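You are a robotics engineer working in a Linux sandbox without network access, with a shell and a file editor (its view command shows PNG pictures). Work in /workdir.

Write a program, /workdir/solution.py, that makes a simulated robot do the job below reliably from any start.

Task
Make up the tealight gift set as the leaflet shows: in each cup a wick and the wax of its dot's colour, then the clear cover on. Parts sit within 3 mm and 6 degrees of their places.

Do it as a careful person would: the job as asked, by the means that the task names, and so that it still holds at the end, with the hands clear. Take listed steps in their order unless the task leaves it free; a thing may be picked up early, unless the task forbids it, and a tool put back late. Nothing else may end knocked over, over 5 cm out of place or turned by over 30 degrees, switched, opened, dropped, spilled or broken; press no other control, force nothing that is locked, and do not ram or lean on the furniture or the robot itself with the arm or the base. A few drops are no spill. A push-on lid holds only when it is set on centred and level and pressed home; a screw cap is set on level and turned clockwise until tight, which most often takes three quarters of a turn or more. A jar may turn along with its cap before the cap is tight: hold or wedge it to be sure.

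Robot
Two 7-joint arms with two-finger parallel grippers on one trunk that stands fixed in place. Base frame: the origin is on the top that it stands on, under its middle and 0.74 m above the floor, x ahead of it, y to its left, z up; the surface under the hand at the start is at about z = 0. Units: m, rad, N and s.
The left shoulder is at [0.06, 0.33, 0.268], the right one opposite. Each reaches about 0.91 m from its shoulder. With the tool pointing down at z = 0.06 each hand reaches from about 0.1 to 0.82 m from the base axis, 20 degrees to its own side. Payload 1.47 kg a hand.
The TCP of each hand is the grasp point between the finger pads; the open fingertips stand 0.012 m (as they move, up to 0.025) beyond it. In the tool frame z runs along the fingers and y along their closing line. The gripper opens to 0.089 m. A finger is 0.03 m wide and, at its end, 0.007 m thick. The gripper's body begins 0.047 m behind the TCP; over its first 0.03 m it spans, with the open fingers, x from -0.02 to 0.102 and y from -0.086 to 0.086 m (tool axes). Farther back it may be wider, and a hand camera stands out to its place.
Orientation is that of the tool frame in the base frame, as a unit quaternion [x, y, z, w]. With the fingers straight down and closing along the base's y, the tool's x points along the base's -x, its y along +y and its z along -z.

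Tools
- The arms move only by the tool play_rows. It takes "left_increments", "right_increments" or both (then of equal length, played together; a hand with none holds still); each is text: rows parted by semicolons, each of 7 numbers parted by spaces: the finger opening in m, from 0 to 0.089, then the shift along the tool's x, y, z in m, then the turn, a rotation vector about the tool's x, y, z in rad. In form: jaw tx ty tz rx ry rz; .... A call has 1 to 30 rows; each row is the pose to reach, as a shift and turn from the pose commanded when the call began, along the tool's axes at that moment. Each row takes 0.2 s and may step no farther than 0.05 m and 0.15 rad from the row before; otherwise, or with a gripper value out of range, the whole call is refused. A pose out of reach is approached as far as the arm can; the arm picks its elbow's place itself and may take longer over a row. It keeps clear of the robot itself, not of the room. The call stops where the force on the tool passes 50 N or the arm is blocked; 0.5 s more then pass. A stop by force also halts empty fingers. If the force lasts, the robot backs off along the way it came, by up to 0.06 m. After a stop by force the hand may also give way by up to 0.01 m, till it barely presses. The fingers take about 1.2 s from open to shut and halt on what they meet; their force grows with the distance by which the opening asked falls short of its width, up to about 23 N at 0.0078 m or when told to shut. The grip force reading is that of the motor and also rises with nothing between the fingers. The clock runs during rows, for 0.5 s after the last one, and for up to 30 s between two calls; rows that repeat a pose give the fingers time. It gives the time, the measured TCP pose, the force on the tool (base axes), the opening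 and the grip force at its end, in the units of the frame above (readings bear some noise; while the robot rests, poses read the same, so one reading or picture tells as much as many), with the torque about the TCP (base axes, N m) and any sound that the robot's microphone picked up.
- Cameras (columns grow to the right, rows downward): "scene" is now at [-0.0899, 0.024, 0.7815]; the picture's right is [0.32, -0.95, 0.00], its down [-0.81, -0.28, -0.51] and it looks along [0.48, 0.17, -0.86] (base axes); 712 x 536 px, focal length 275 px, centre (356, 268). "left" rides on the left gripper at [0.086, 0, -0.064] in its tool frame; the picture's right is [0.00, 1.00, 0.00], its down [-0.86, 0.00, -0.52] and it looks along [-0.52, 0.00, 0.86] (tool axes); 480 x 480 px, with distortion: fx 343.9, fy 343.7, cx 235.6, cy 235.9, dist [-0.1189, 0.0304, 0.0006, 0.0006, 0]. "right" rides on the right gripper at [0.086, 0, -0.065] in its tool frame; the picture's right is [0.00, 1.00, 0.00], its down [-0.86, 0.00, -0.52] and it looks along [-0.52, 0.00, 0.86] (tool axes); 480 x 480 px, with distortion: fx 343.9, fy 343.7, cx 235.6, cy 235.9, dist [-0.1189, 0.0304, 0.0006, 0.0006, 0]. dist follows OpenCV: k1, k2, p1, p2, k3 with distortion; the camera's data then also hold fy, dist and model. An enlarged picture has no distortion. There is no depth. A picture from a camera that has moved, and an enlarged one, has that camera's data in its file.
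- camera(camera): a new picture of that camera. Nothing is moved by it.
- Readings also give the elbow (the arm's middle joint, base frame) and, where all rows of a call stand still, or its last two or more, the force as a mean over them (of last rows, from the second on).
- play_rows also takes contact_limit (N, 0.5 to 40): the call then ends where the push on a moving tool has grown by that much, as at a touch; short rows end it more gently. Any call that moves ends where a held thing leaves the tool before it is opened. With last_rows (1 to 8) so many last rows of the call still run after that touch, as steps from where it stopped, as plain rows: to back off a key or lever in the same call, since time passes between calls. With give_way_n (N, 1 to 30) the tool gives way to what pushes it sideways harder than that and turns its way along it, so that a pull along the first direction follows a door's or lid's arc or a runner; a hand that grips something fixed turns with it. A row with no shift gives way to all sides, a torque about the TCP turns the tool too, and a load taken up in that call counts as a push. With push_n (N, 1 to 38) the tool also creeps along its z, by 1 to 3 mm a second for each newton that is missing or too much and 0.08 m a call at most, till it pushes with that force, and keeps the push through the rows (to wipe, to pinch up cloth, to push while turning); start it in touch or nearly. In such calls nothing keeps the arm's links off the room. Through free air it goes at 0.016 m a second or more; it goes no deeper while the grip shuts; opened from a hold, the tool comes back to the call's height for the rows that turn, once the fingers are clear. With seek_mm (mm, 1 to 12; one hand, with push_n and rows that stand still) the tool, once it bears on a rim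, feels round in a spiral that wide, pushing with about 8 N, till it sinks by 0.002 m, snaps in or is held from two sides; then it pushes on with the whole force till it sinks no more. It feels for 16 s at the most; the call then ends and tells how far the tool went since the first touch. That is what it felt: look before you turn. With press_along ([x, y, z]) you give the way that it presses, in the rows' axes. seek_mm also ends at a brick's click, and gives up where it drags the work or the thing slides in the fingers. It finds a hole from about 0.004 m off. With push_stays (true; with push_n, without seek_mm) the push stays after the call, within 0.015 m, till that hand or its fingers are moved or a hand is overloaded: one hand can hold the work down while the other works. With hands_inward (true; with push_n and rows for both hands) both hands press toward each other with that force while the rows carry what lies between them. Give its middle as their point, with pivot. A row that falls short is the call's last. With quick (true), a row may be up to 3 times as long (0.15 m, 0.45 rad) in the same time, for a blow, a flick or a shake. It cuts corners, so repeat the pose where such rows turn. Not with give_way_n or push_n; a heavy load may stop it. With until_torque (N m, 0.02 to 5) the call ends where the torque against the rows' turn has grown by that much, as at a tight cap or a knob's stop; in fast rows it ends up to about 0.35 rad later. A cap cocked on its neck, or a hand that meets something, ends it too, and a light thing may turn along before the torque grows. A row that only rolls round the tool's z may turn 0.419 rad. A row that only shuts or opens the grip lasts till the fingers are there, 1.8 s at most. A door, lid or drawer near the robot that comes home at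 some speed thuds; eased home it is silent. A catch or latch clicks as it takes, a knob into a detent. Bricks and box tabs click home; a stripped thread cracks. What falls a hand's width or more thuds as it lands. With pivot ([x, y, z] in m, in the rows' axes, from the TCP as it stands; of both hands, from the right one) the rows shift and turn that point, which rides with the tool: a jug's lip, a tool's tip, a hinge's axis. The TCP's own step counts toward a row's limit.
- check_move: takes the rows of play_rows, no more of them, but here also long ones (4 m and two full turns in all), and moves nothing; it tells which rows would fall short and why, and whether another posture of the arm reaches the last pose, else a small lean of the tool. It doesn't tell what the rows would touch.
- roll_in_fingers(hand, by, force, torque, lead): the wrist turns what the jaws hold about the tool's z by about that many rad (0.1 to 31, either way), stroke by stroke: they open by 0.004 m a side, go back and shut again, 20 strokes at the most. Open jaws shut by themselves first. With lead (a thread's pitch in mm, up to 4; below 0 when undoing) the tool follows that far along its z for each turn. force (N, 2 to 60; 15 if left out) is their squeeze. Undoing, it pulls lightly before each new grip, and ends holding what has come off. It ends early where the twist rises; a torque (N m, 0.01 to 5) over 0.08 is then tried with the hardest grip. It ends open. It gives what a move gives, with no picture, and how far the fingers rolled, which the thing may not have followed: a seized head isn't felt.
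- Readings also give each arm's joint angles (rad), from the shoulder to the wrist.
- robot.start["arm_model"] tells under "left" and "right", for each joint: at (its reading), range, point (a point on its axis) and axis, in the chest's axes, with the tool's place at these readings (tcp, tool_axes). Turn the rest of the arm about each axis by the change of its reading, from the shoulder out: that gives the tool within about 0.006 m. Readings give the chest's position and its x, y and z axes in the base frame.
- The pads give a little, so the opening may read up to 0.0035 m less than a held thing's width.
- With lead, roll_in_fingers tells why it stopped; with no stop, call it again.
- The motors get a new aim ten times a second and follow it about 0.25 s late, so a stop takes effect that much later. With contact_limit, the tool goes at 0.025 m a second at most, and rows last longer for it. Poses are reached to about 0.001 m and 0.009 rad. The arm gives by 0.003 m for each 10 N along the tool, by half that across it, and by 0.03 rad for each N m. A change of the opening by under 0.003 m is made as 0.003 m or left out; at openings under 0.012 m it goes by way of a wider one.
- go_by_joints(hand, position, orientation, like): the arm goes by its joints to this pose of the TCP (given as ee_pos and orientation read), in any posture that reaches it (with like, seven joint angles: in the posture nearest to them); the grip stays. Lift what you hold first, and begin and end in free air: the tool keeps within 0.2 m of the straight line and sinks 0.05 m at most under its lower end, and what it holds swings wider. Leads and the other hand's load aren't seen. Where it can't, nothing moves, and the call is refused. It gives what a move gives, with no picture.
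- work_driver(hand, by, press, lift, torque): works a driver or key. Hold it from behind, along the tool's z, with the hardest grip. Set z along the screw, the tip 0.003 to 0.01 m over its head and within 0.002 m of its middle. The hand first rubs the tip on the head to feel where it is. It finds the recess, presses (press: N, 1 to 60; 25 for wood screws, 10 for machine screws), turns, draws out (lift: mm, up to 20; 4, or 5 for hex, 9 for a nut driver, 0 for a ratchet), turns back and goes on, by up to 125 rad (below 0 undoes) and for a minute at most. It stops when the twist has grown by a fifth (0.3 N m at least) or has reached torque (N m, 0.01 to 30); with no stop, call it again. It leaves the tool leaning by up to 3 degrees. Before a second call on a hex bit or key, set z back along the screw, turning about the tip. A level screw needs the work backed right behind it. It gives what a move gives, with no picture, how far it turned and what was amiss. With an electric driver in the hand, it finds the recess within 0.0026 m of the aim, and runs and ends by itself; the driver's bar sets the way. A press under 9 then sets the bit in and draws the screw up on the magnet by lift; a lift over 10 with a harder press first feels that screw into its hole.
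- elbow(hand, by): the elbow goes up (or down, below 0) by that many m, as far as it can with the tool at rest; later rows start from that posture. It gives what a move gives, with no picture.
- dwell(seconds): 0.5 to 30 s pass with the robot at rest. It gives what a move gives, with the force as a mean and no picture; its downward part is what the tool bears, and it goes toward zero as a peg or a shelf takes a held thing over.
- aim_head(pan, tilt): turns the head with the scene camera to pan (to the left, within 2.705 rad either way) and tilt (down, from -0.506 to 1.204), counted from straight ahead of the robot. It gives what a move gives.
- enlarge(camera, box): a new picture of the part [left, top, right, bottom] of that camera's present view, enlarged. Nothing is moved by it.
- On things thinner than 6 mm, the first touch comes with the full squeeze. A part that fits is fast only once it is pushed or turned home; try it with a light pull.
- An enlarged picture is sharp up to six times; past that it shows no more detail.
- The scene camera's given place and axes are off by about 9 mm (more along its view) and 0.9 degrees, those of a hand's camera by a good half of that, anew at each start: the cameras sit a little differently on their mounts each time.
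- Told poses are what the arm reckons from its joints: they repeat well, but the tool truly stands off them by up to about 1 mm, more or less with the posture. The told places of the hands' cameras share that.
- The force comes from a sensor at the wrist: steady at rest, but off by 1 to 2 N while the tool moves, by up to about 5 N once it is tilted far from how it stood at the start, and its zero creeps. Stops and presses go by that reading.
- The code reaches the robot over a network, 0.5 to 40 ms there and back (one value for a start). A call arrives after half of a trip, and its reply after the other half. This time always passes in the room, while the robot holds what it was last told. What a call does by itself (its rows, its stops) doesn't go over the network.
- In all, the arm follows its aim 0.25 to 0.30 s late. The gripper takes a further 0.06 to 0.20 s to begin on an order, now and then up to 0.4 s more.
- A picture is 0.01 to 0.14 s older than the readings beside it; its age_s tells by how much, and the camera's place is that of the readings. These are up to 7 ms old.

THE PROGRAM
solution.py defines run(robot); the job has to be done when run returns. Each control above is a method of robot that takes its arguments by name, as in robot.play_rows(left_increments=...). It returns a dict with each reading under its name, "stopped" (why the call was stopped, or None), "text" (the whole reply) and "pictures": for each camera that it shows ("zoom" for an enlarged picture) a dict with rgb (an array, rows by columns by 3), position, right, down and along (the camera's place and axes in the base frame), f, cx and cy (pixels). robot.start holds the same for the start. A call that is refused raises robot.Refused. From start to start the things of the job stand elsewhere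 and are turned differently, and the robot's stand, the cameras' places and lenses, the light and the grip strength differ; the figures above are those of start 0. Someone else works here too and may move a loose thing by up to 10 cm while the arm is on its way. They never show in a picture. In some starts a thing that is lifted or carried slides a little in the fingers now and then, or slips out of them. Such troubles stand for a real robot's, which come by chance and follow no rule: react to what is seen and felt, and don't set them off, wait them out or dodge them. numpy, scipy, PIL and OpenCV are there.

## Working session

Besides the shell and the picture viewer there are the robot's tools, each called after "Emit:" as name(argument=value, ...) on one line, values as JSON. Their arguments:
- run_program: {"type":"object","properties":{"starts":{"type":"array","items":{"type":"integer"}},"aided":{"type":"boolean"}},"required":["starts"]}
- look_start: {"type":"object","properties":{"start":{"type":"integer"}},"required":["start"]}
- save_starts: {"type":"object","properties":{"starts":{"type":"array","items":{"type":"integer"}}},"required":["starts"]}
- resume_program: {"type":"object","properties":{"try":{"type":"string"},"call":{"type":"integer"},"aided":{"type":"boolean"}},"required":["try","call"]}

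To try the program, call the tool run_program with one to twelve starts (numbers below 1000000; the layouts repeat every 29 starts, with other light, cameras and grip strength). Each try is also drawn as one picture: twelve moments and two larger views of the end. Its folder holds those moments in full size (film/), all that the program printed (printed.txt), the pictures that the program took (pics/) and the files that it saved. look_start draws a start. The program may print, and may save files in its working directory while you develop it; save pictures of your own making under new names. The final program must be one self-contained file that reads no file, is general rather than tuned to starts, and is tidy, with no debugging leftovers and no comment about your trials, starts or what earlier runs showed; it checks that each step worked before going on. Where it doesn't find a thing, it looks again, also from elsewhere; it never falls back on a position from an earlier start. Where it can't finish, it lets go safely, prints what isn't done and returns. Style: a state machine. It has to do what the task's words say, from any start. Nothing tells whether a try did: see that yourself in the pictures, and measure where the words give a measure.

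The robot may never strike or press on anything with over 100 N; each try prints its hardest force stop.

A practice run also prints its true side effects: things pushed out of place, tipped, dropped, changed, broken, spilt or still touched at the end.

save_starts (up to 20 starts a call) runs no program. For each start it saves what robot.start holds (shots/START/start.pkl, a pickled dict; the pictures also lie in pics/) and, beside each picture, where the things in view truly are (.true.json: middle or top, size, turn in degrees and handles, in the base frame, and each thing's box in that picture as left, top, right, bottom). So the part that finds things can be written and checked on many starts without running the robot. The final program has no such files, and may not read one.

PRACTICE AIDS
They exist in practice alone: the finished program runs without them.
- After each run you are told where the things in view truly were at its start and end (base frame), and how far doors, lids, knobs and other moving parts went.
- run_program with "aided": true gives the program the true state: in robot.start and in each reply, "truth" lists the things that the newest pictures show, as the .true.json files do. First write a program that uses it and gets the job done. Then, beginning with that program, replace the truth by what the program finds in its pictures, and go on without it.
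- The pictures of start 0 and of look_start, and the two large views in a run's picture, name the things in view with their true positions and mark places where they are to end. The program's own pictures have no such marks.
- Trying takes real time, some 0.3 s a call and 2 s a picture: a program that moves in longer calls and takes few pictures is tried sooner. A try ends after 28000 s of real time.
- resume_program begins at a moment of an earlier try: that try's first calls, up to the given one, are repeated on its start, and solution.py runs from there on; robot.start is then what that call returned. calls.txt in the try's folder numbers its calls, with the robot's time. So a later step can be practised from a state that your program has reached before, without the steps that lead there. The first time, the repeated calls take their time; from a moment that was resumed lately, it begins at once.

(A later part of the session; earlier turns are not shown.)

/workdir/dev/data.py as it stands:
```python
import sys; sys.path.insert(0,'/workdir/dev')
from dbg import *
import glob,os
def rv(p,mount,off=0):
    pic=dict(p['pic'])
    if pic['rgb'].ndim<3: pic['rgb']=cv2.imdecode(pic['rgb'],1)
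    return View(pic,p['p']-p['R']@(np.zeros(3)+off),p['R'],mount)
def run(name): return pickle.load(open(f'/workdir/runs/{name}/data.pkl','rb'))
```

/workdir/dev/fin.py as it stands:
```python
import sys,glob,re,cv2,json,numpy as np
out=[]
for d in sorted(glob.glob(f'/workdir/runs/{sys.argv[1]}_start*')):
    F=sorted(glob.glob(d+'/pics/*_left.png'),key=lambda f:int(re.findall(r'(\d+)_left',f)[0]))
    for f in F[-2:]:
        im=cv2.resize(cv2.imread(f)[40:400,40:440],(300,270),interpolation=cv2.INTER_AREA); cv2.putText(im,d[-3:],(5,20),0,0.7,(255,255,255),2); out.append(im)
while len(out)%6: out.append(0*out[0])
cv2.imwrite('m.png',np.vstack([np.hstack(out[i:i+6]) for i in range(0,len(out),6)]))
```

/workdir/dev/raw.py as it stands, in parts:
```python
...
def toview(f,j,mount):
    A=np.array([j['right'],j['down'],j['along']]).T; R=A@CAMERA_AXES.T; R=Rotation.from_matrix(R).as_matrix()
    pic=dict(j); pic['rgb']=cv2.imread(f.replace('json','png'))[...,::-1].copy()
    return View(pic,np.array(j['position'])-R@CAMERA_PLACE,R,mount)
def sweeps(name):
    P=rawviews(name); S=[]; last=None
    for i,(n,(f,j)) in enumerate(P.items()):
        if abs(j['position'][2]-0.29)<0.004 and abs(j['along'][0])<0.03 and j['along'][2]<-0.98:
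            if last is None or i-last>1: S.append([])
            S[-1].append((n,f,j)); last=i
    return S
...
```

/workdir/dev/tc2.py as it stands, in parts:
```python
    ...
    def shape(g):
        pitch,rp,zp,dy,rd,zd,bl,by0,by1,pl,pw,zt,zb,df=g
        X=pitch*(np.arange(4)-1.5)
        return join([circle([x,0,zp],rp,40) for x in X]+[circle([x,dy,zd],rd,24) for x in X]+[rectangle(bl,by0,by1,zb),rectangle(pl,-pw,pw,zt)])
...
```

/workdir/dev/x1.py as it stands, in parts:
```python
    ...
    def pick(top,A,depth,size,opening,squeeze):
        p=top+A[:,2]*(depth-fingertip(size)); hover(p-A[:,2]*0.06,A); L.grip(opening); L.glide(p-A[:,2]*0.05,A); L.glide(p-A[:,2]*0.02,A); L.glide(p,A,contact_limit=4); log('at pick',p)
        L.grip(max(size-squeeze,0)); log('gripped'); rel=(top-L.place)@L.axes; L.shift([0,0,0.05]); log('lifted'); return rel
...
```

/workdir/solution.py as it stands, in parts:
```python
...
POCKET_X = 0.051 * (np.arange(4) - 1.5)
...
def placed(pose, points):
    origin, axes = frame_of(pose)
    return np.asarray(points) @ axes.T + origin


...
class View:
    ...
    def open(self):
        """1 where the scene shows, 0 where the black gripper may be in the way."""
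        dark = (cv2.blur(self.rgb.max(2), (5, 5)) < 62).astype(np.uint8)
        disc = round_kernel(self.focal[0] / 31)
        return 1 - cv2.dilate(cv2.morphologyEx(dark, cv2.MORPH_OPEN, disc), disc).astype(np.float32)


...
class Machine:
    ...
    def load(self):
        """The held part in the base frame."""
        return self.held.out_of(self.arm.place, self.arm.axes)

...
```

Emit:
run_program(starts=[394,369,370,371,372,373], aided=false)

```text
start 394: the program ran to its end; ended at 1343 s after 998 calls; force stops 0; side effects: none; picture: runs/044_start394/film.png
truly, at the start (base frame, m): tealight holder middle [0.276, 0.21, 0.012], turned -37.0 degrees; deep metal cup middle [0.434, 0.434, 0.019], turned 5.0 degrees; pressed wax blank middle [0.321, -0.006, 0.021], turned 174.0 degrees; deep metal cup middle [0.257, 0.446, 0.019], turned -122.0 degrees; waxed wick middle [0.436, 0.332, 0.019], turned 115.0 degrees; pressed wax blank middle [0.249, -0.114, 0.021], turned 87.0 degrees; deep metal cup middle [0.356, 0.389, 0.019], turned 63.0 degrees; pressed wax blank middle [0.245, 0.045, 0.021], turned -142.0 degrees; deep metal cup middle [0.373, 0.454, 0.019], turned 90.0 degrees; waxed wick middle [0.406, 0.547, 0.028], turned 136.0 degrees; pressed wax blank middle [0.262, -0.046, 0.021], turned 90.0 degrees; clear cover middle [0.425, -0.122, 0.032], turned -15.0 degrees; gift set leaflet middle [0.577, 0.158, 0.133], turned -91.0 degrees; cup board middle [0.333, 0.451, 0.005], turned -90.0 degrees; wax board middle [0.326, -0.078, 0.005], turned -93.0 degrees; folded teal t-shirt middle [0.379, -0.379, 0.029], turned -89.0 degrees
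truly, at the end (base frame, m): tealight holder middle [0.276, 0.21, 0.012], turned -37.0 degrees; deep metal cup middle [0.341, 0.169, 0.026], turned 4.0 degrees; waxed wick middle [0.342, 0.169, 0.038], turned 129.0 degrees; pressed wax blank middle [0.22, 0.261, 0.031], turned 83.0 degrees; waxed wick middle [0.301, 0.199, 0.038], turned 98.0 degrees; pressed wax blank middle [0.26, 0.229, 0.031], turned 147.0 degrees; deep metal cup middle [0.3, 0.199, 0.026], turned 37.0 degrees; pressed wax blank middle [0.3, 0.199, 0.031], turned -111.0 degrees; deep metal cup middle [0.219, 0.261, 0.026], turned 67.0 degrees; waxed wick middle [0.219, 0.261, 0.038], turned -146.0 degrees; pressed wax blank middle [0.341, 0.169, 0.031], turned 134.0 degrees; clear cover middle [0.28, 0.214, 0.039], turned -37.0 degrees; cup board middle [0.333, 0.451, 0.005], turned -90.0 degrees; gift set leaflet middle [0.577, 0.158, 0.133], turned -91.0 degrees
the cup at the purple dot: the part has been moved
the cover: the move was cut short
the cover: the move was cut short
the cover: the move was cut short
the cover: the move was cut short
The gift set is made up.

start 369: the program ran to its end; ended at 907 s after 686 calls; force stops 0; side effects: none; picture: runs/044_start369/film.png
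truly, at the start (base frame, m): tealight holder middle [0.252, 0.283, 0.012], turned 2.0 degrees; deep metal cup middle [0.362, 0.503, 0.019], turned 147.0 degrees; waxed wick middle [0.13, 0.606, 0.004], turned 93.0 degrees; pressed wax blank middle [0.204, 0.083, 0.021], turned -31.0 degrees; deep metal cup middle [0.171, 0.483, 0.019], turned 22.0 degrees; waxed wick middle [0.254, 0.603, 0.028], turned -65.0 degrees; pressed wax blank middle [0.27, -0.054, 0.021], turned 123.0 degrees; deep metal cup middle [0.227, 0.399, 0.019], turned -106.0 degrees; waxed wick middle [0.335, 0.609, 0.028], turned -107.0 degrees; pressed wax blank middle [0.21, -0.008, 0.021], turned 81.0 degrees; deep metal cup middle [0.288, 0.497, 0.019], turned 174.0 degrees; waxed wick middle [0.301, 0.611, 0.028], turned 63.0 degrees; pressed wax blank middle [0.327, 0.119, 0.012], turned -34.0 degrees; clear cover middle [0.351, -0.035, 0.032], turned -90.0 degrees; folded teal t-shirt middle [0.329, -0.329, 0.029], turned -89.0 degrees; folded teal t-shirt middle [0.346, -0.324, 0.009], turned -91.0 degrees
truly, at the end (base frame, m): tealight holder middle [0.252, 0.283, 0.012], turned 2.0 degrees; deep metal cup middle [0.226, 0.288, 0.026], turned -138.0 degrees; waxed wick middle [0.328, 0.291, 0.038], turned 36.0 degrees; pressed wax blank middle [0.176, 0.286, 0.031], turned -76.0 degrees; deep metal cup middle [0.277, 0.29, 0.026], turned -39.0 degrees; pressed wax blank middle [0.227, 0.287, 0.031], turned 92.0 degrees; deep metal cup middle [0.328, 0.292, 0.026], turned -120.0 degrees; waxed wick middle [0.176, 0.286, 0.038], turned -33.0 degrees; pressed wax blank middle [0.278, 0.29, 0.031], turned 36.0 degrees; deep metal cup middle [0.175, 0.286, 0.026], turned 141.0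 degrees; waxed wick middle [0.278, 0.29, 0.038], turned 109.0 degrees; pressed wax blank middle [0.328, 0.292, 0.031], turned -79.0 degrees; clear cover middle [0.252, 0.289, 0.039], turned 2.0 degrees; gift set leaflet middle [0.545, 0.165, 0.133], turned -95.0 degrees; cup board middle [0.272, 0.503, 0.005], turned -89.0 degrees
the cup at the pink dot: the part has been moved
The gift set is made up.

start 370: the program ran to its end; ended at 1043 s after 784 calls; force stops 0; side effects: none; picture: runs/044_start370/film.png
truly, at the start (base frame, m): tealight holder middle [0.208, 0.141, 0.012], turned 179.0 degrees; deep metal cup middle [0.243, 0.28, 0.017], turned 166.0 degrees; pressed wax blank middle [0.347, 0.02, 0.012], turned 66.0 degrees; deep metal cup middle [0.167, 0.403, 0.019], turned -13.0 degrees; waxed wick middle [0.25, 0.47, 0.028], turned 90.0 degrees; pressed wax blank middle [0.172, -0.003, 0.017], turned 49.0 degrees; deep metal cup middle [0.335, 0.272, 0.015], turned -101.0 degrees; waxed wick middle [0.28, 0.485, 0.028], turned 24.0 degrees; pressed wax blank middle [0.268, -0.098, 0.021], turned -30.0 degrees; deep metal cup middle [0.374, 0.386, 0.019], turned 37.0 degrees; waxed wick middle [0.394, 0.31, 0.019], turned -128.0 degrees; pressed wax blank middle [0.278, 0.004, 0.012], turned -173.0 degrees; clear cover middle [0.351, -0.135, 0.032], turned -90.0 degrees; gift set leaflet middle [0.546, 0.134, 0.133], turned -93.0 degrees; folded teal t-shirt middle [0.329, -0.429, 0.029], turned -89.0 degrees; folded teal t-shirt middle [0.346, -0.424, 0.009], turned -91.0 degrees
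truly, at the end (base frame, m): tealight holder middle [0.208, 0.141, 0.012], turned 179.0 degrees; deep metal cup middle [0.285, 0.135, 0.026], turned 51.0 degrees; pressed wax blank middle [0.284, 0.135, 0.031], turned 21.0 degrees; deep metal cup middle [0.182, 0.137, 0.026], turned -28.0 degrees; waxed wick middle [0.131, 0.136, 0.038], turned 41.0 degrees; pressed wax blank middle [0.233, 0.136, 0.031], turned 106.0 degrees; deep metal cup middle [0.234, 0.136, 0.026], turned 167.0 degrees; waxed wick middle [0.285, 0.135, 0.038], turned -27.0 degrees; pressed wax blank middle [0.183, 0.136, 0.031], turned 74.0 degrees; deep metal cup middle [0.132, 0.137, 0.026], turned -84.0 degrees; waxed wick middle [0.233, 0.136, 0.038], turned -156.0 degrees; pressed wax blank middle [0.132, 0.136, 0.031], turned -173.0 degrees; clear cover middle [0.208, 0.136, 0.039], turned 179.0 degrees; cup board middle [0.275, 0.395, 0.005], turned -90.0 degrees; gift set leaflet middle [0.546, 0.134, 0.133], turned -93.0 degrees
the cup at the pink dot: the part has been moved
the wick at the teal dot: the move was cut short
The gift set is made up.

start 371: the program ran to its end; ended at 818 s after 622 calls; force stops 0; side effects: none; picture: runs/044_start371/film.png
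truly, at the start (base frame, m): tealight holder middle [0.265, 0.143, 0.012], turned -86.0 degrees; deep metal cup middle [0.288, 0.338, 0.019], turned -166.0 degrees; pressed wax blank middle [0.333, -0.086, 0.021], turned -32.0 degrees; deep metal cup middle [0.35, 0.403, 0.019], turned -75.0 degrees; pressed wax blank middle [0.251, -0.14, 0.021], turned 59.0 degrees; deep metal cup middle [0.429, 0.392, 0.019], turned 17.0 degrees; pressed wax blank middle [0.32, -0.175, 0.021], turned 90.0 degrees; deep metal cup middle [0.377, 0.298, 0.019], turned 3.0 degrees; pressed wax blank middle [0.27, -0.022, 0.021], turned -132.0 degrees; clear cover middle [0.401, -0.135, 0.032], turned -90.0 degrees; gift set leaflet middle [0.594, 0.127, 0.133], turned -84.0 degrees; wax board middle [0.325, -0.135, 0.005], turned -90.0 degrees; folded teal t-shirt middle [0.379, -0.429, 0.029], turned -89.0 degrees; folded teal t-shirt middle [0.396, -0.424, 0.009], turned -91.0 degrees; cup board middle [0.326, 0.4, 0.005], turned -83.0 degrees
truly, at the end (base frame, m): tealight holder middle [0.265, 0.143, 0.012], turned -86.0 degrees; deep metal cup middle [0.265, 0.219, 0.026], turned 148.0 degrees; waxed wick middle [0.275, 0.067, 0.038], turned 94.0 degrees; pressed wax blank middle [0.265, 0.219, 0.031], turned -107.0 degrees; deep metal cup middle [0.269, 0.169, 0.026], turned -135.0 degrees; pressed wax blank middle [0.269, 0.168, 0.031], turned 104.0 degrees; deep metal cup middle [0.272, 0.117, 0.026], turned -13.0 degrees; waxed wick middle [0.265, 0.218, 0.038], turned 128.0 degrees; pressed wax blank middle [0.272, 0.117, 0.031], turned 89.0 degrees; deep metal cup middle [0.275, 0.067, 0.026], turned 48.0 degrees; pressed wax blank middle [0.275, 0.066, 0.031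], turned -117.0 degrees; clear cover middle [0.27, 0.144, 0.039], turned -86.0 degrees; cup board middle [0.326, 0.4, 0.005], turned -83.0 degrees; gift set leaflet middle [0.594, 0.127, 0.133], turned -84.0 degrees
The gift set is made up.

start 372: the program ran to its end; ended at 1036 s after 741 calls; force stops 0; side effects: none; picture: runs/044_start372/film.png
truly, at the start (base frame, m): tealight holder middle [0.323, 0.298, 0.012], turned -177.0 degrees; deep metal cup middle [0.318, 0.507, 0.019], turned 156.0 degrees; waxed wick middle [0.375, 0.62, 0.004], turned -5.0 degrees; pressed wax blank middle [0.215, 0.115, 0.012], turned 28.0 degrees; deep metal cup middle [0.219, 0.498, 0.019], turned 98.0 degrees; waxed wick middle [0.211, 0.627, 0.018], turned -104.0 degrees; pressed wax blank middle [0.257, -0.087, 0.021], turned -136.0 degrees; deep metal cup middle [0.289, 0.411, 0.019], turned 140.0 degrees; waxed wick middle [0.333, 0.604, 0.019], turned 12.0 degrees; pressed wax blank middle [0.261, 0.007, 0.021], turned 180.0 degrees; deep metal cup middle [0.391, 0.493, 0.019], turned -36.0 degrees; pressed wax blank middle [0.317, 0.072, 0.021], turned 21.0 degrees; clear cover middle [0.401, -0.035, 0.032], turned -90.0 degrees; teal t-shirt middle [0.323, 0.784, 0.05], its own corners (two of the hem, then the upper outer ends) [[0.423, 0.741, 0.006], [0.39, 0.759, 0.005], [0.42, 0.824, 0.035], [0.42, 0.809, 0.008]], the middle of its top edge [0.265, 0.806, 0.082], 12% lying open; wax board middle [0.325, -0.035, 0.005], turned -90.0 degrees; washing basket middle [0.32, 0.79, 0.043], turned -90.0 degrees
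truly, at the end (base frame, m): tealight holder middle [0.323, 0.298, 0.012], turned -177.0 degrees; deep metal cup middle [0.248, 0.289, 0.026], turned -174.0 degrees; waxed wick middle [0.4, 0.297, 0.038], turned 7.0 degrees; pressed wax blank middle [0.4, 0.298, 0.031], turned 72.0 degrees; deep metal cup middle [0.4, 0.298, 0.026], turned -112.0 degrees; pressed wax blank middle [0.349, 0.295, 0.031], turned -91.0 degrees; deep metal cup middle [0.349, 0.295, 0.026], turned 110.0 degrees; pressed wax blank middle [0.298, 0.292, 0.031], turned 0.0 degrees; deep metal cup middle [0.298, 0.292, 0.026], turned -97.0 degrees; waxed wick middle [0.248, 0.289, 0.038], turned -8.0 degrees; pressed wax blank middle [0.248, 0.289, 0.031], turned -161.0 degrees; clear cover middle [0.324, 0.294, 0.039], turned -177.0 degrees; gift set leaflet middle [0.58, 0.254, 0.133], turned -93.0 degrees; cup board middle [0.307, 0.486, 0.005], turned -95.0 degrees
the cup at the teal dot: the fingers missed the part
The gift set is made up.

start 373: the program ran to its end; ended at 902 s after 687 calls; force stops 0; side effects: none; picture: runs/044_start373/film.png
truly, at the start (base frame, m): tealight holder middle [0.233, 0.089, 0.012], turned -99.0 degrees; deep metal cup middle [0.375, 0.212, 0.01], turned -13.0 degrees; pressed wax blank middle [0.25, -0.084, 0.021], turned 170.0 degrees; deep metal cup middle [0.227, 0.273, 0.019], turned 171.0 degrees; pressed wax blank middle [0.269, -0.139, 0.021], turned 9.0 degrees; deep metal cup middle [0.22, 0.339, 0.019], turned 145.0 degrees; waxed wick middle [0.244, 0.429, 0.028], turned -170.0 degrees; pressed wax blank middle [0.16, -0.072, 0.019], turned 93.0 degrees; deep metal cup middle [0.346, 0.293, 0.019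], turned 47.0 degrees; pressed wax blank middle [0.27, -0.225, 0.021], turned -125.0 degrees; clear cover middle [0.351, -0.185, 0.032], turned -90.0 degrees; gift set leaflet middle [0.556, 0.106, 0.133], turned -86.0 degrees; wax board middle [0.275, -0.185, 0.005], turned -90.0 degrees; folded teal t-shirt middle [0.329, -0.479, 0.029], turned -89.0 degrees; folded teal t-shirt middle [0.346, -0.474, 0.009], turned -91.0 degrees; cup board middle [0.275, 0.345, 0.005], turned -90.0 degrees
truly, at the end (base frame, m): tealight holder middle [0.233, 0.089, 0.012], turned -99.0 degrees; deep metal cup middle [0.242, 0.113, 0.026], turned -27.0 degrees; pressed wax blank middle [0.25, 0.164, 0.031], turned 169.0 degrees; deep metal cup middle [0.25, 0.164, 0.026], turned 127.0 degrees; waxed wick middle [0.234, 0.063, 0.038], turned -143.0 degrees; pressed wax blank middle [0.242, 0.113, 0.031], turned 38.0 degrees; deep metal cup middle [0.233, 0.063, 0.026], turned 55.0 degrees; waxed wick middle [0.226, 0.012, 0.038], turned 160.0 degrees; pressed wax blank middle [0.233, 0.063, 0.031], turned -176.0 degrees; deep metal cup middle [0.226, 0.013, 0.026], turned 92.0 degrees; waxed wick middle [0.25, 0.164, 0.038], turned -180.0 degrees; pressed wax blank middle [0.227, 0.013, 0.031], turned -37.0 degrees; clear cover middle [0.238, 0.088, 0.039], turned -99.0 degrees; cup board middle [0.275, 0.345, 0.005], turned -90.0 degrees; gift set leaflet middle [0.556, 0.106, 0.133], turned -86.0 degrees; teal t-shirt middle [0.273, 0.634, 0.05], its own corners (two of the hem, then the upper outer ends) [[0.372, 0.591, 0.006], [0.34, 0.61, 0.005], [0.37, 0.674, 0.035], [0.37, 0.659, 0.008]], the middle of its top edge [0.214, 0.656, 0.082], 12% lying open
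the wax at the teal dot: the part has been moved
The gift set is made up.
```

```bash
cd /workdir; N=$(ls -d runs/*_start394 | tail -1 | sed 's/runs.//; s/_start.*//'); echo $N; for d in runs/${N}_start*; do echo "== $d $(wc -l < $d/calls.txt)"; cat $d/printed.txt; done; cd dev; python3 fin.py $N
```

```text
044
== runs/044_start369 686
the cup at the pink dot: the part has been moved
The gift set is made up.
== runs/044_start370 784
the cup at the pink dot: the part has been moved
the wick at the teal dot: the move was cut short
The gift set is made up.
== runs/044_start371 622
The gift set is made up.
== runs/044_start372 741
the cup at the teal dot: the fingers missed the part
The gift set is made up.
== runs/044_start373 687
the wax at the teal dot: the part has been moved
The gift set is made up.
== runs/044_start394 998
the cup at the purple dot: the part has been moved
the cover: the move was cut short
the cover: the move was cut short
the cover: the move was cut short
the cover: the move was cut short
The gift set is made up.
```

View /workdir/dev/m.png

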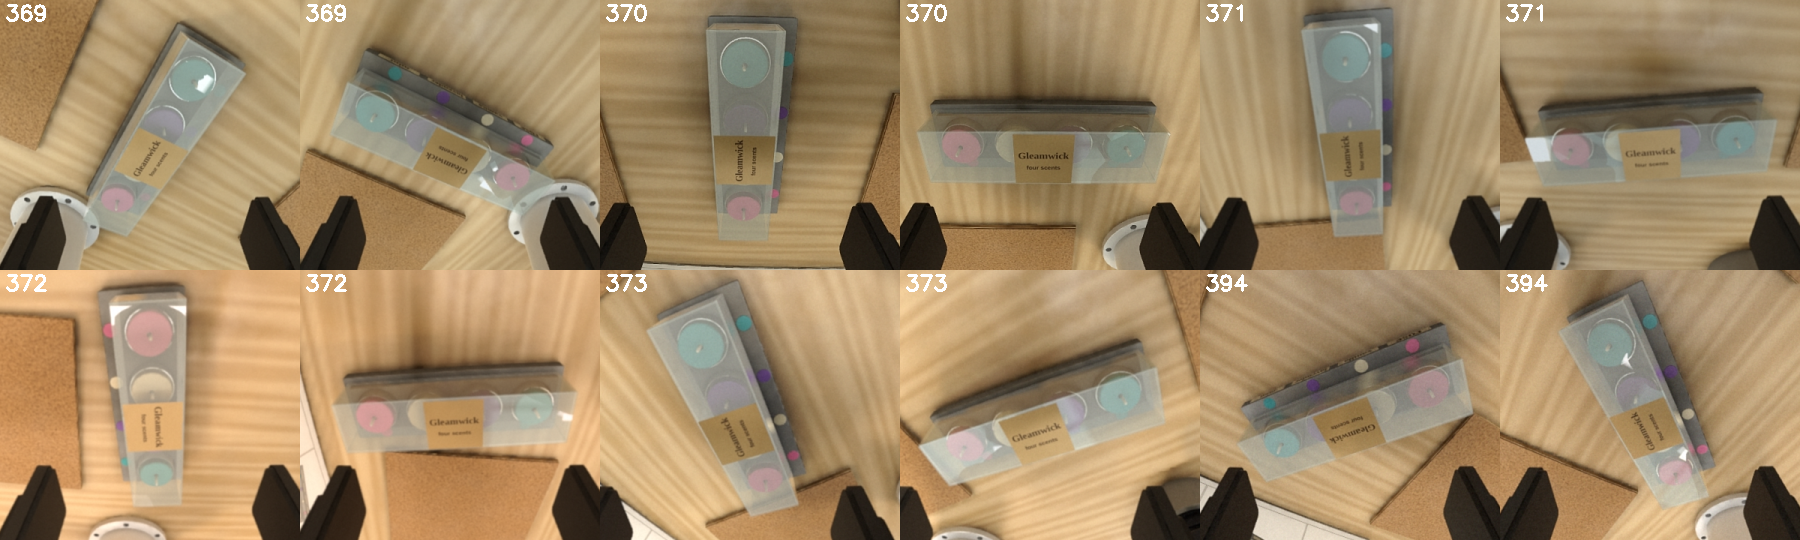

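```bash
cd /workdir; cmp solution.py dev/clean_v4.py && cmp solution.py runs/044_start371/solution.py && echo "solution.py = the file just tried"; grep -n -E "open\(|pickle|note\(|truth|import os|start [0-9]" solution.py | grep -v "def open"; cd dev; timeout 100 python3 - <<'E'
from raw import *
H={'394':(0.276,0.21,-37),'369':(0.252,0.283,2),'370':(0.208,0.141,179),'371':(0.265,0.143,-86),'372':(0.323,0.298,-177),'373':(0.233,0.089,-99)}
num=lambda f:int(re.findall(r'(\d+)_(?:zoom|left)',f)[0])
rows=[]
for s,(x,y,a) in H.items():
    a=np.radians(a); pose=np.array([x-0.005*np.sin(a),y+0.005*np.cos(a),a]); ims=[]
    Z=sorted(glob.glob(f'/workdir/runs/044_start{s}/pics/*_zoom.json'),key=num)
    for px in POCKET_X:
        c=placed(pose,np.array([px,0,0.031])); pick=None
        for f in Z:
            j=json.load(open(f)); q=c-np.array(j['position']); d=q@j['along']
            u,v=j['cx']+j['f']*(q@j['right'])/d, j['cy']+j['f']*(q@j['down'])/d
            h,w=(cv2.imread(f.replace('json','png')).shape[:2] if f==Z[0] else (h,w))
            if d>0.17 and np.hypot(u-w/2,v-h/2)*d/j['f']<0.009: pick=f
        ims.append(cv2.resize(cv2.imread(pick.replace('json','png')),(190,190),interpolation=cv2.INTER_AREA) if pick else np.zeros((190,190,3),np.uint8))
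    r=np.hstack(ims); cv2.putText(r,s,(3,18),0,0.7,(255,255,255),2); rows.append(r)
cv2.imwrite('m1.png',np.vstack([np.hstack(rows[i:i+2]) for i in range(0,6,2)]))
L=sorted(glob.glob('/workdir/runs/044_start394/pics/*_left.json'),key=num); out=[]
sw={n for s in sweeps('044_start394') for n,_,_ in s}
for f in [f for f in L if num(f) not in sw][-60:]:
    im=cv2.resize(cv2.imread(f.replace('json','png')),(170,170),interpolation=cv2.INTER_AREA); cv2.putText(im,str(num(f)),(4,16),0,0.55,(255,255,255),2); out.append(im)
cv2.imwrite('m2.png',np.vstack([np.hstack(out[i:i+10]) for i in range(0,60,10)]))
E
```

```text
solution.py = the file just tried
```

View /workdir/dev/m1.png

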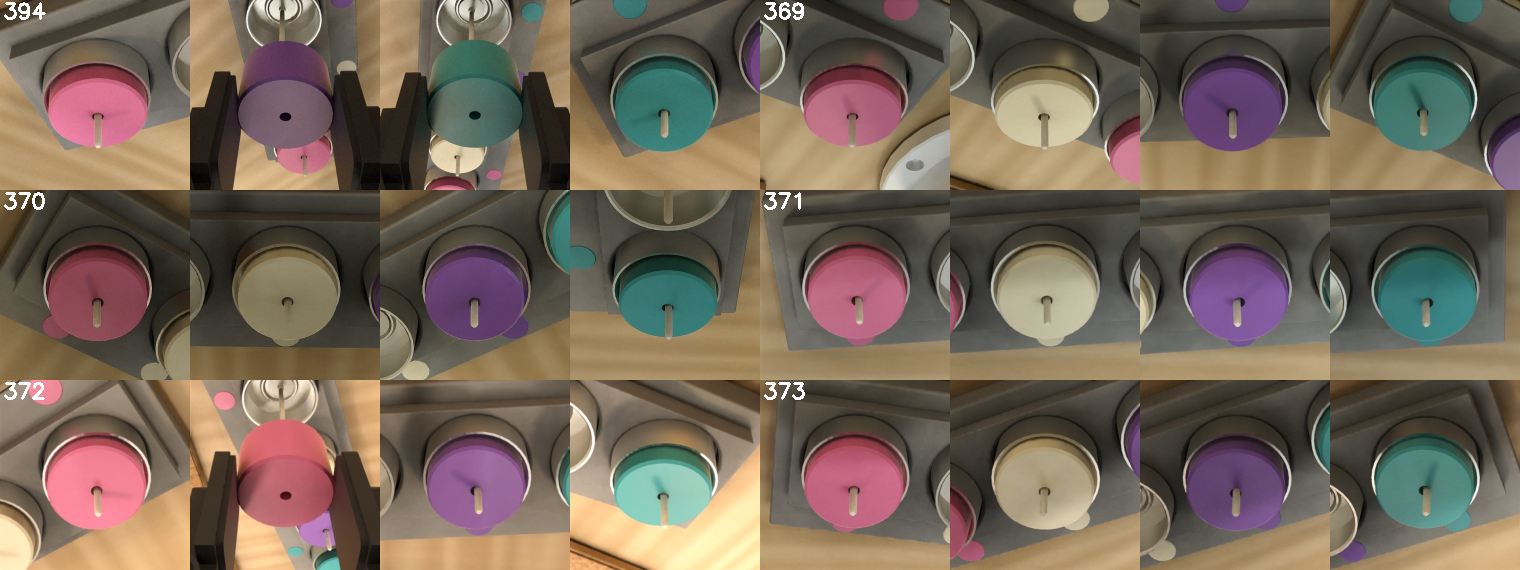

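View /workdir/dev/m2.png

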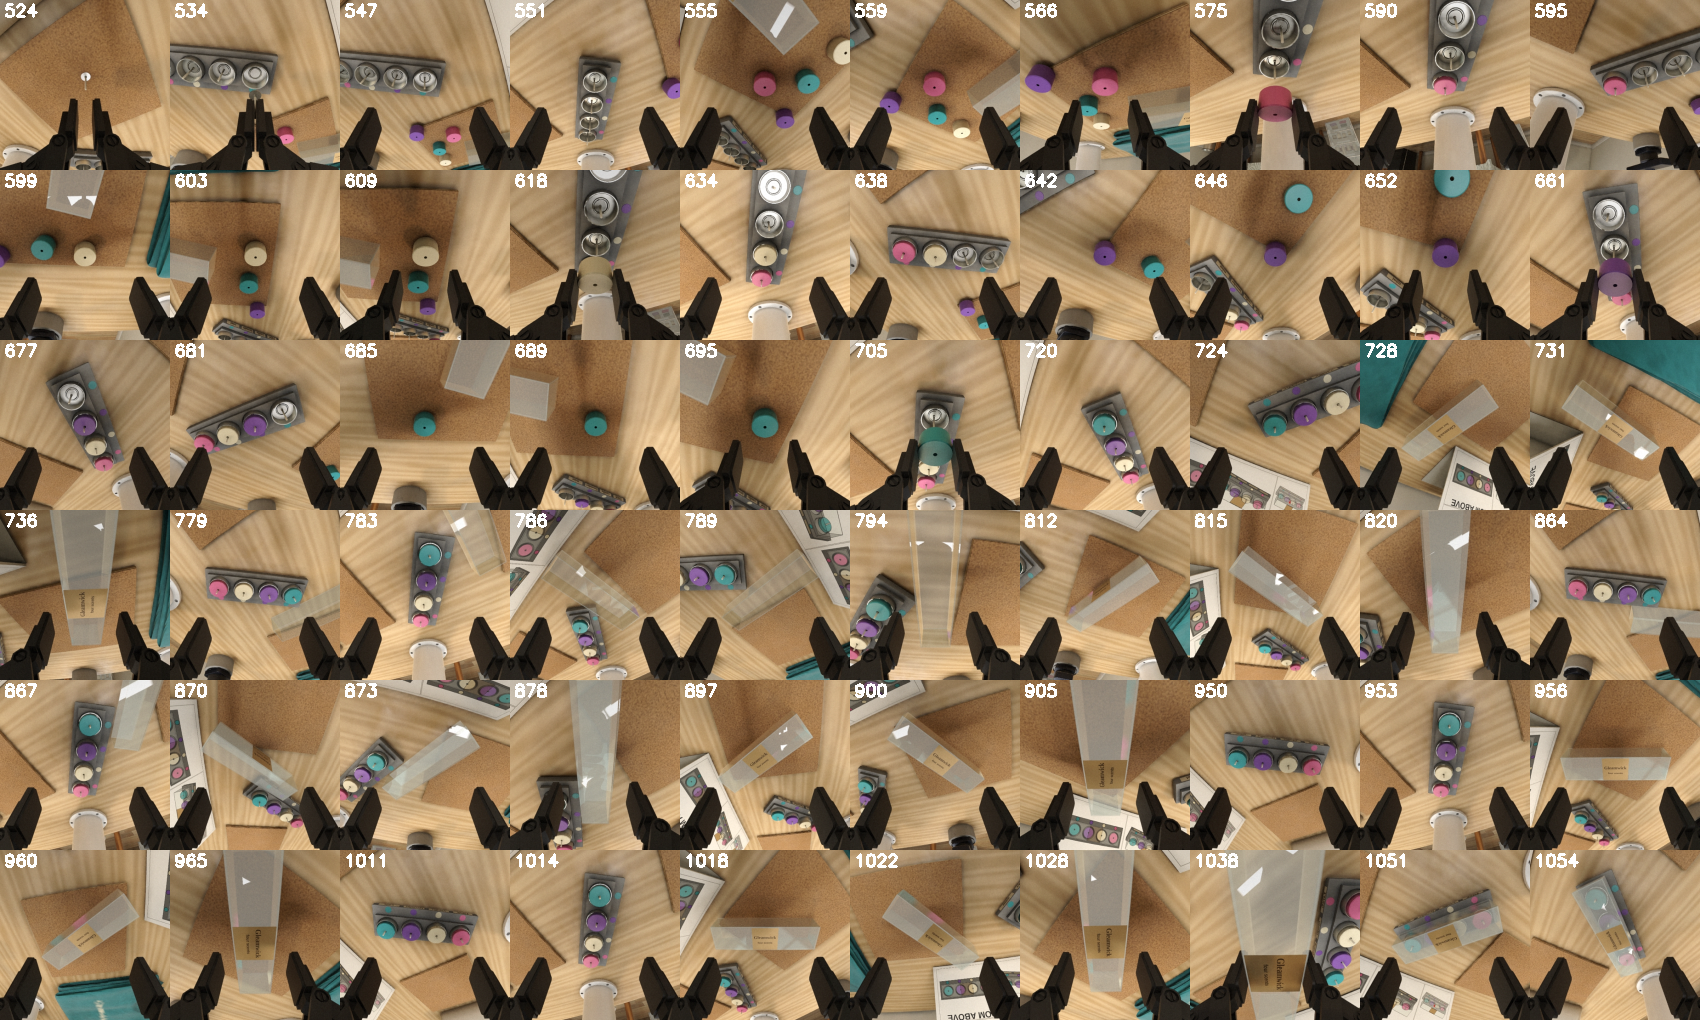

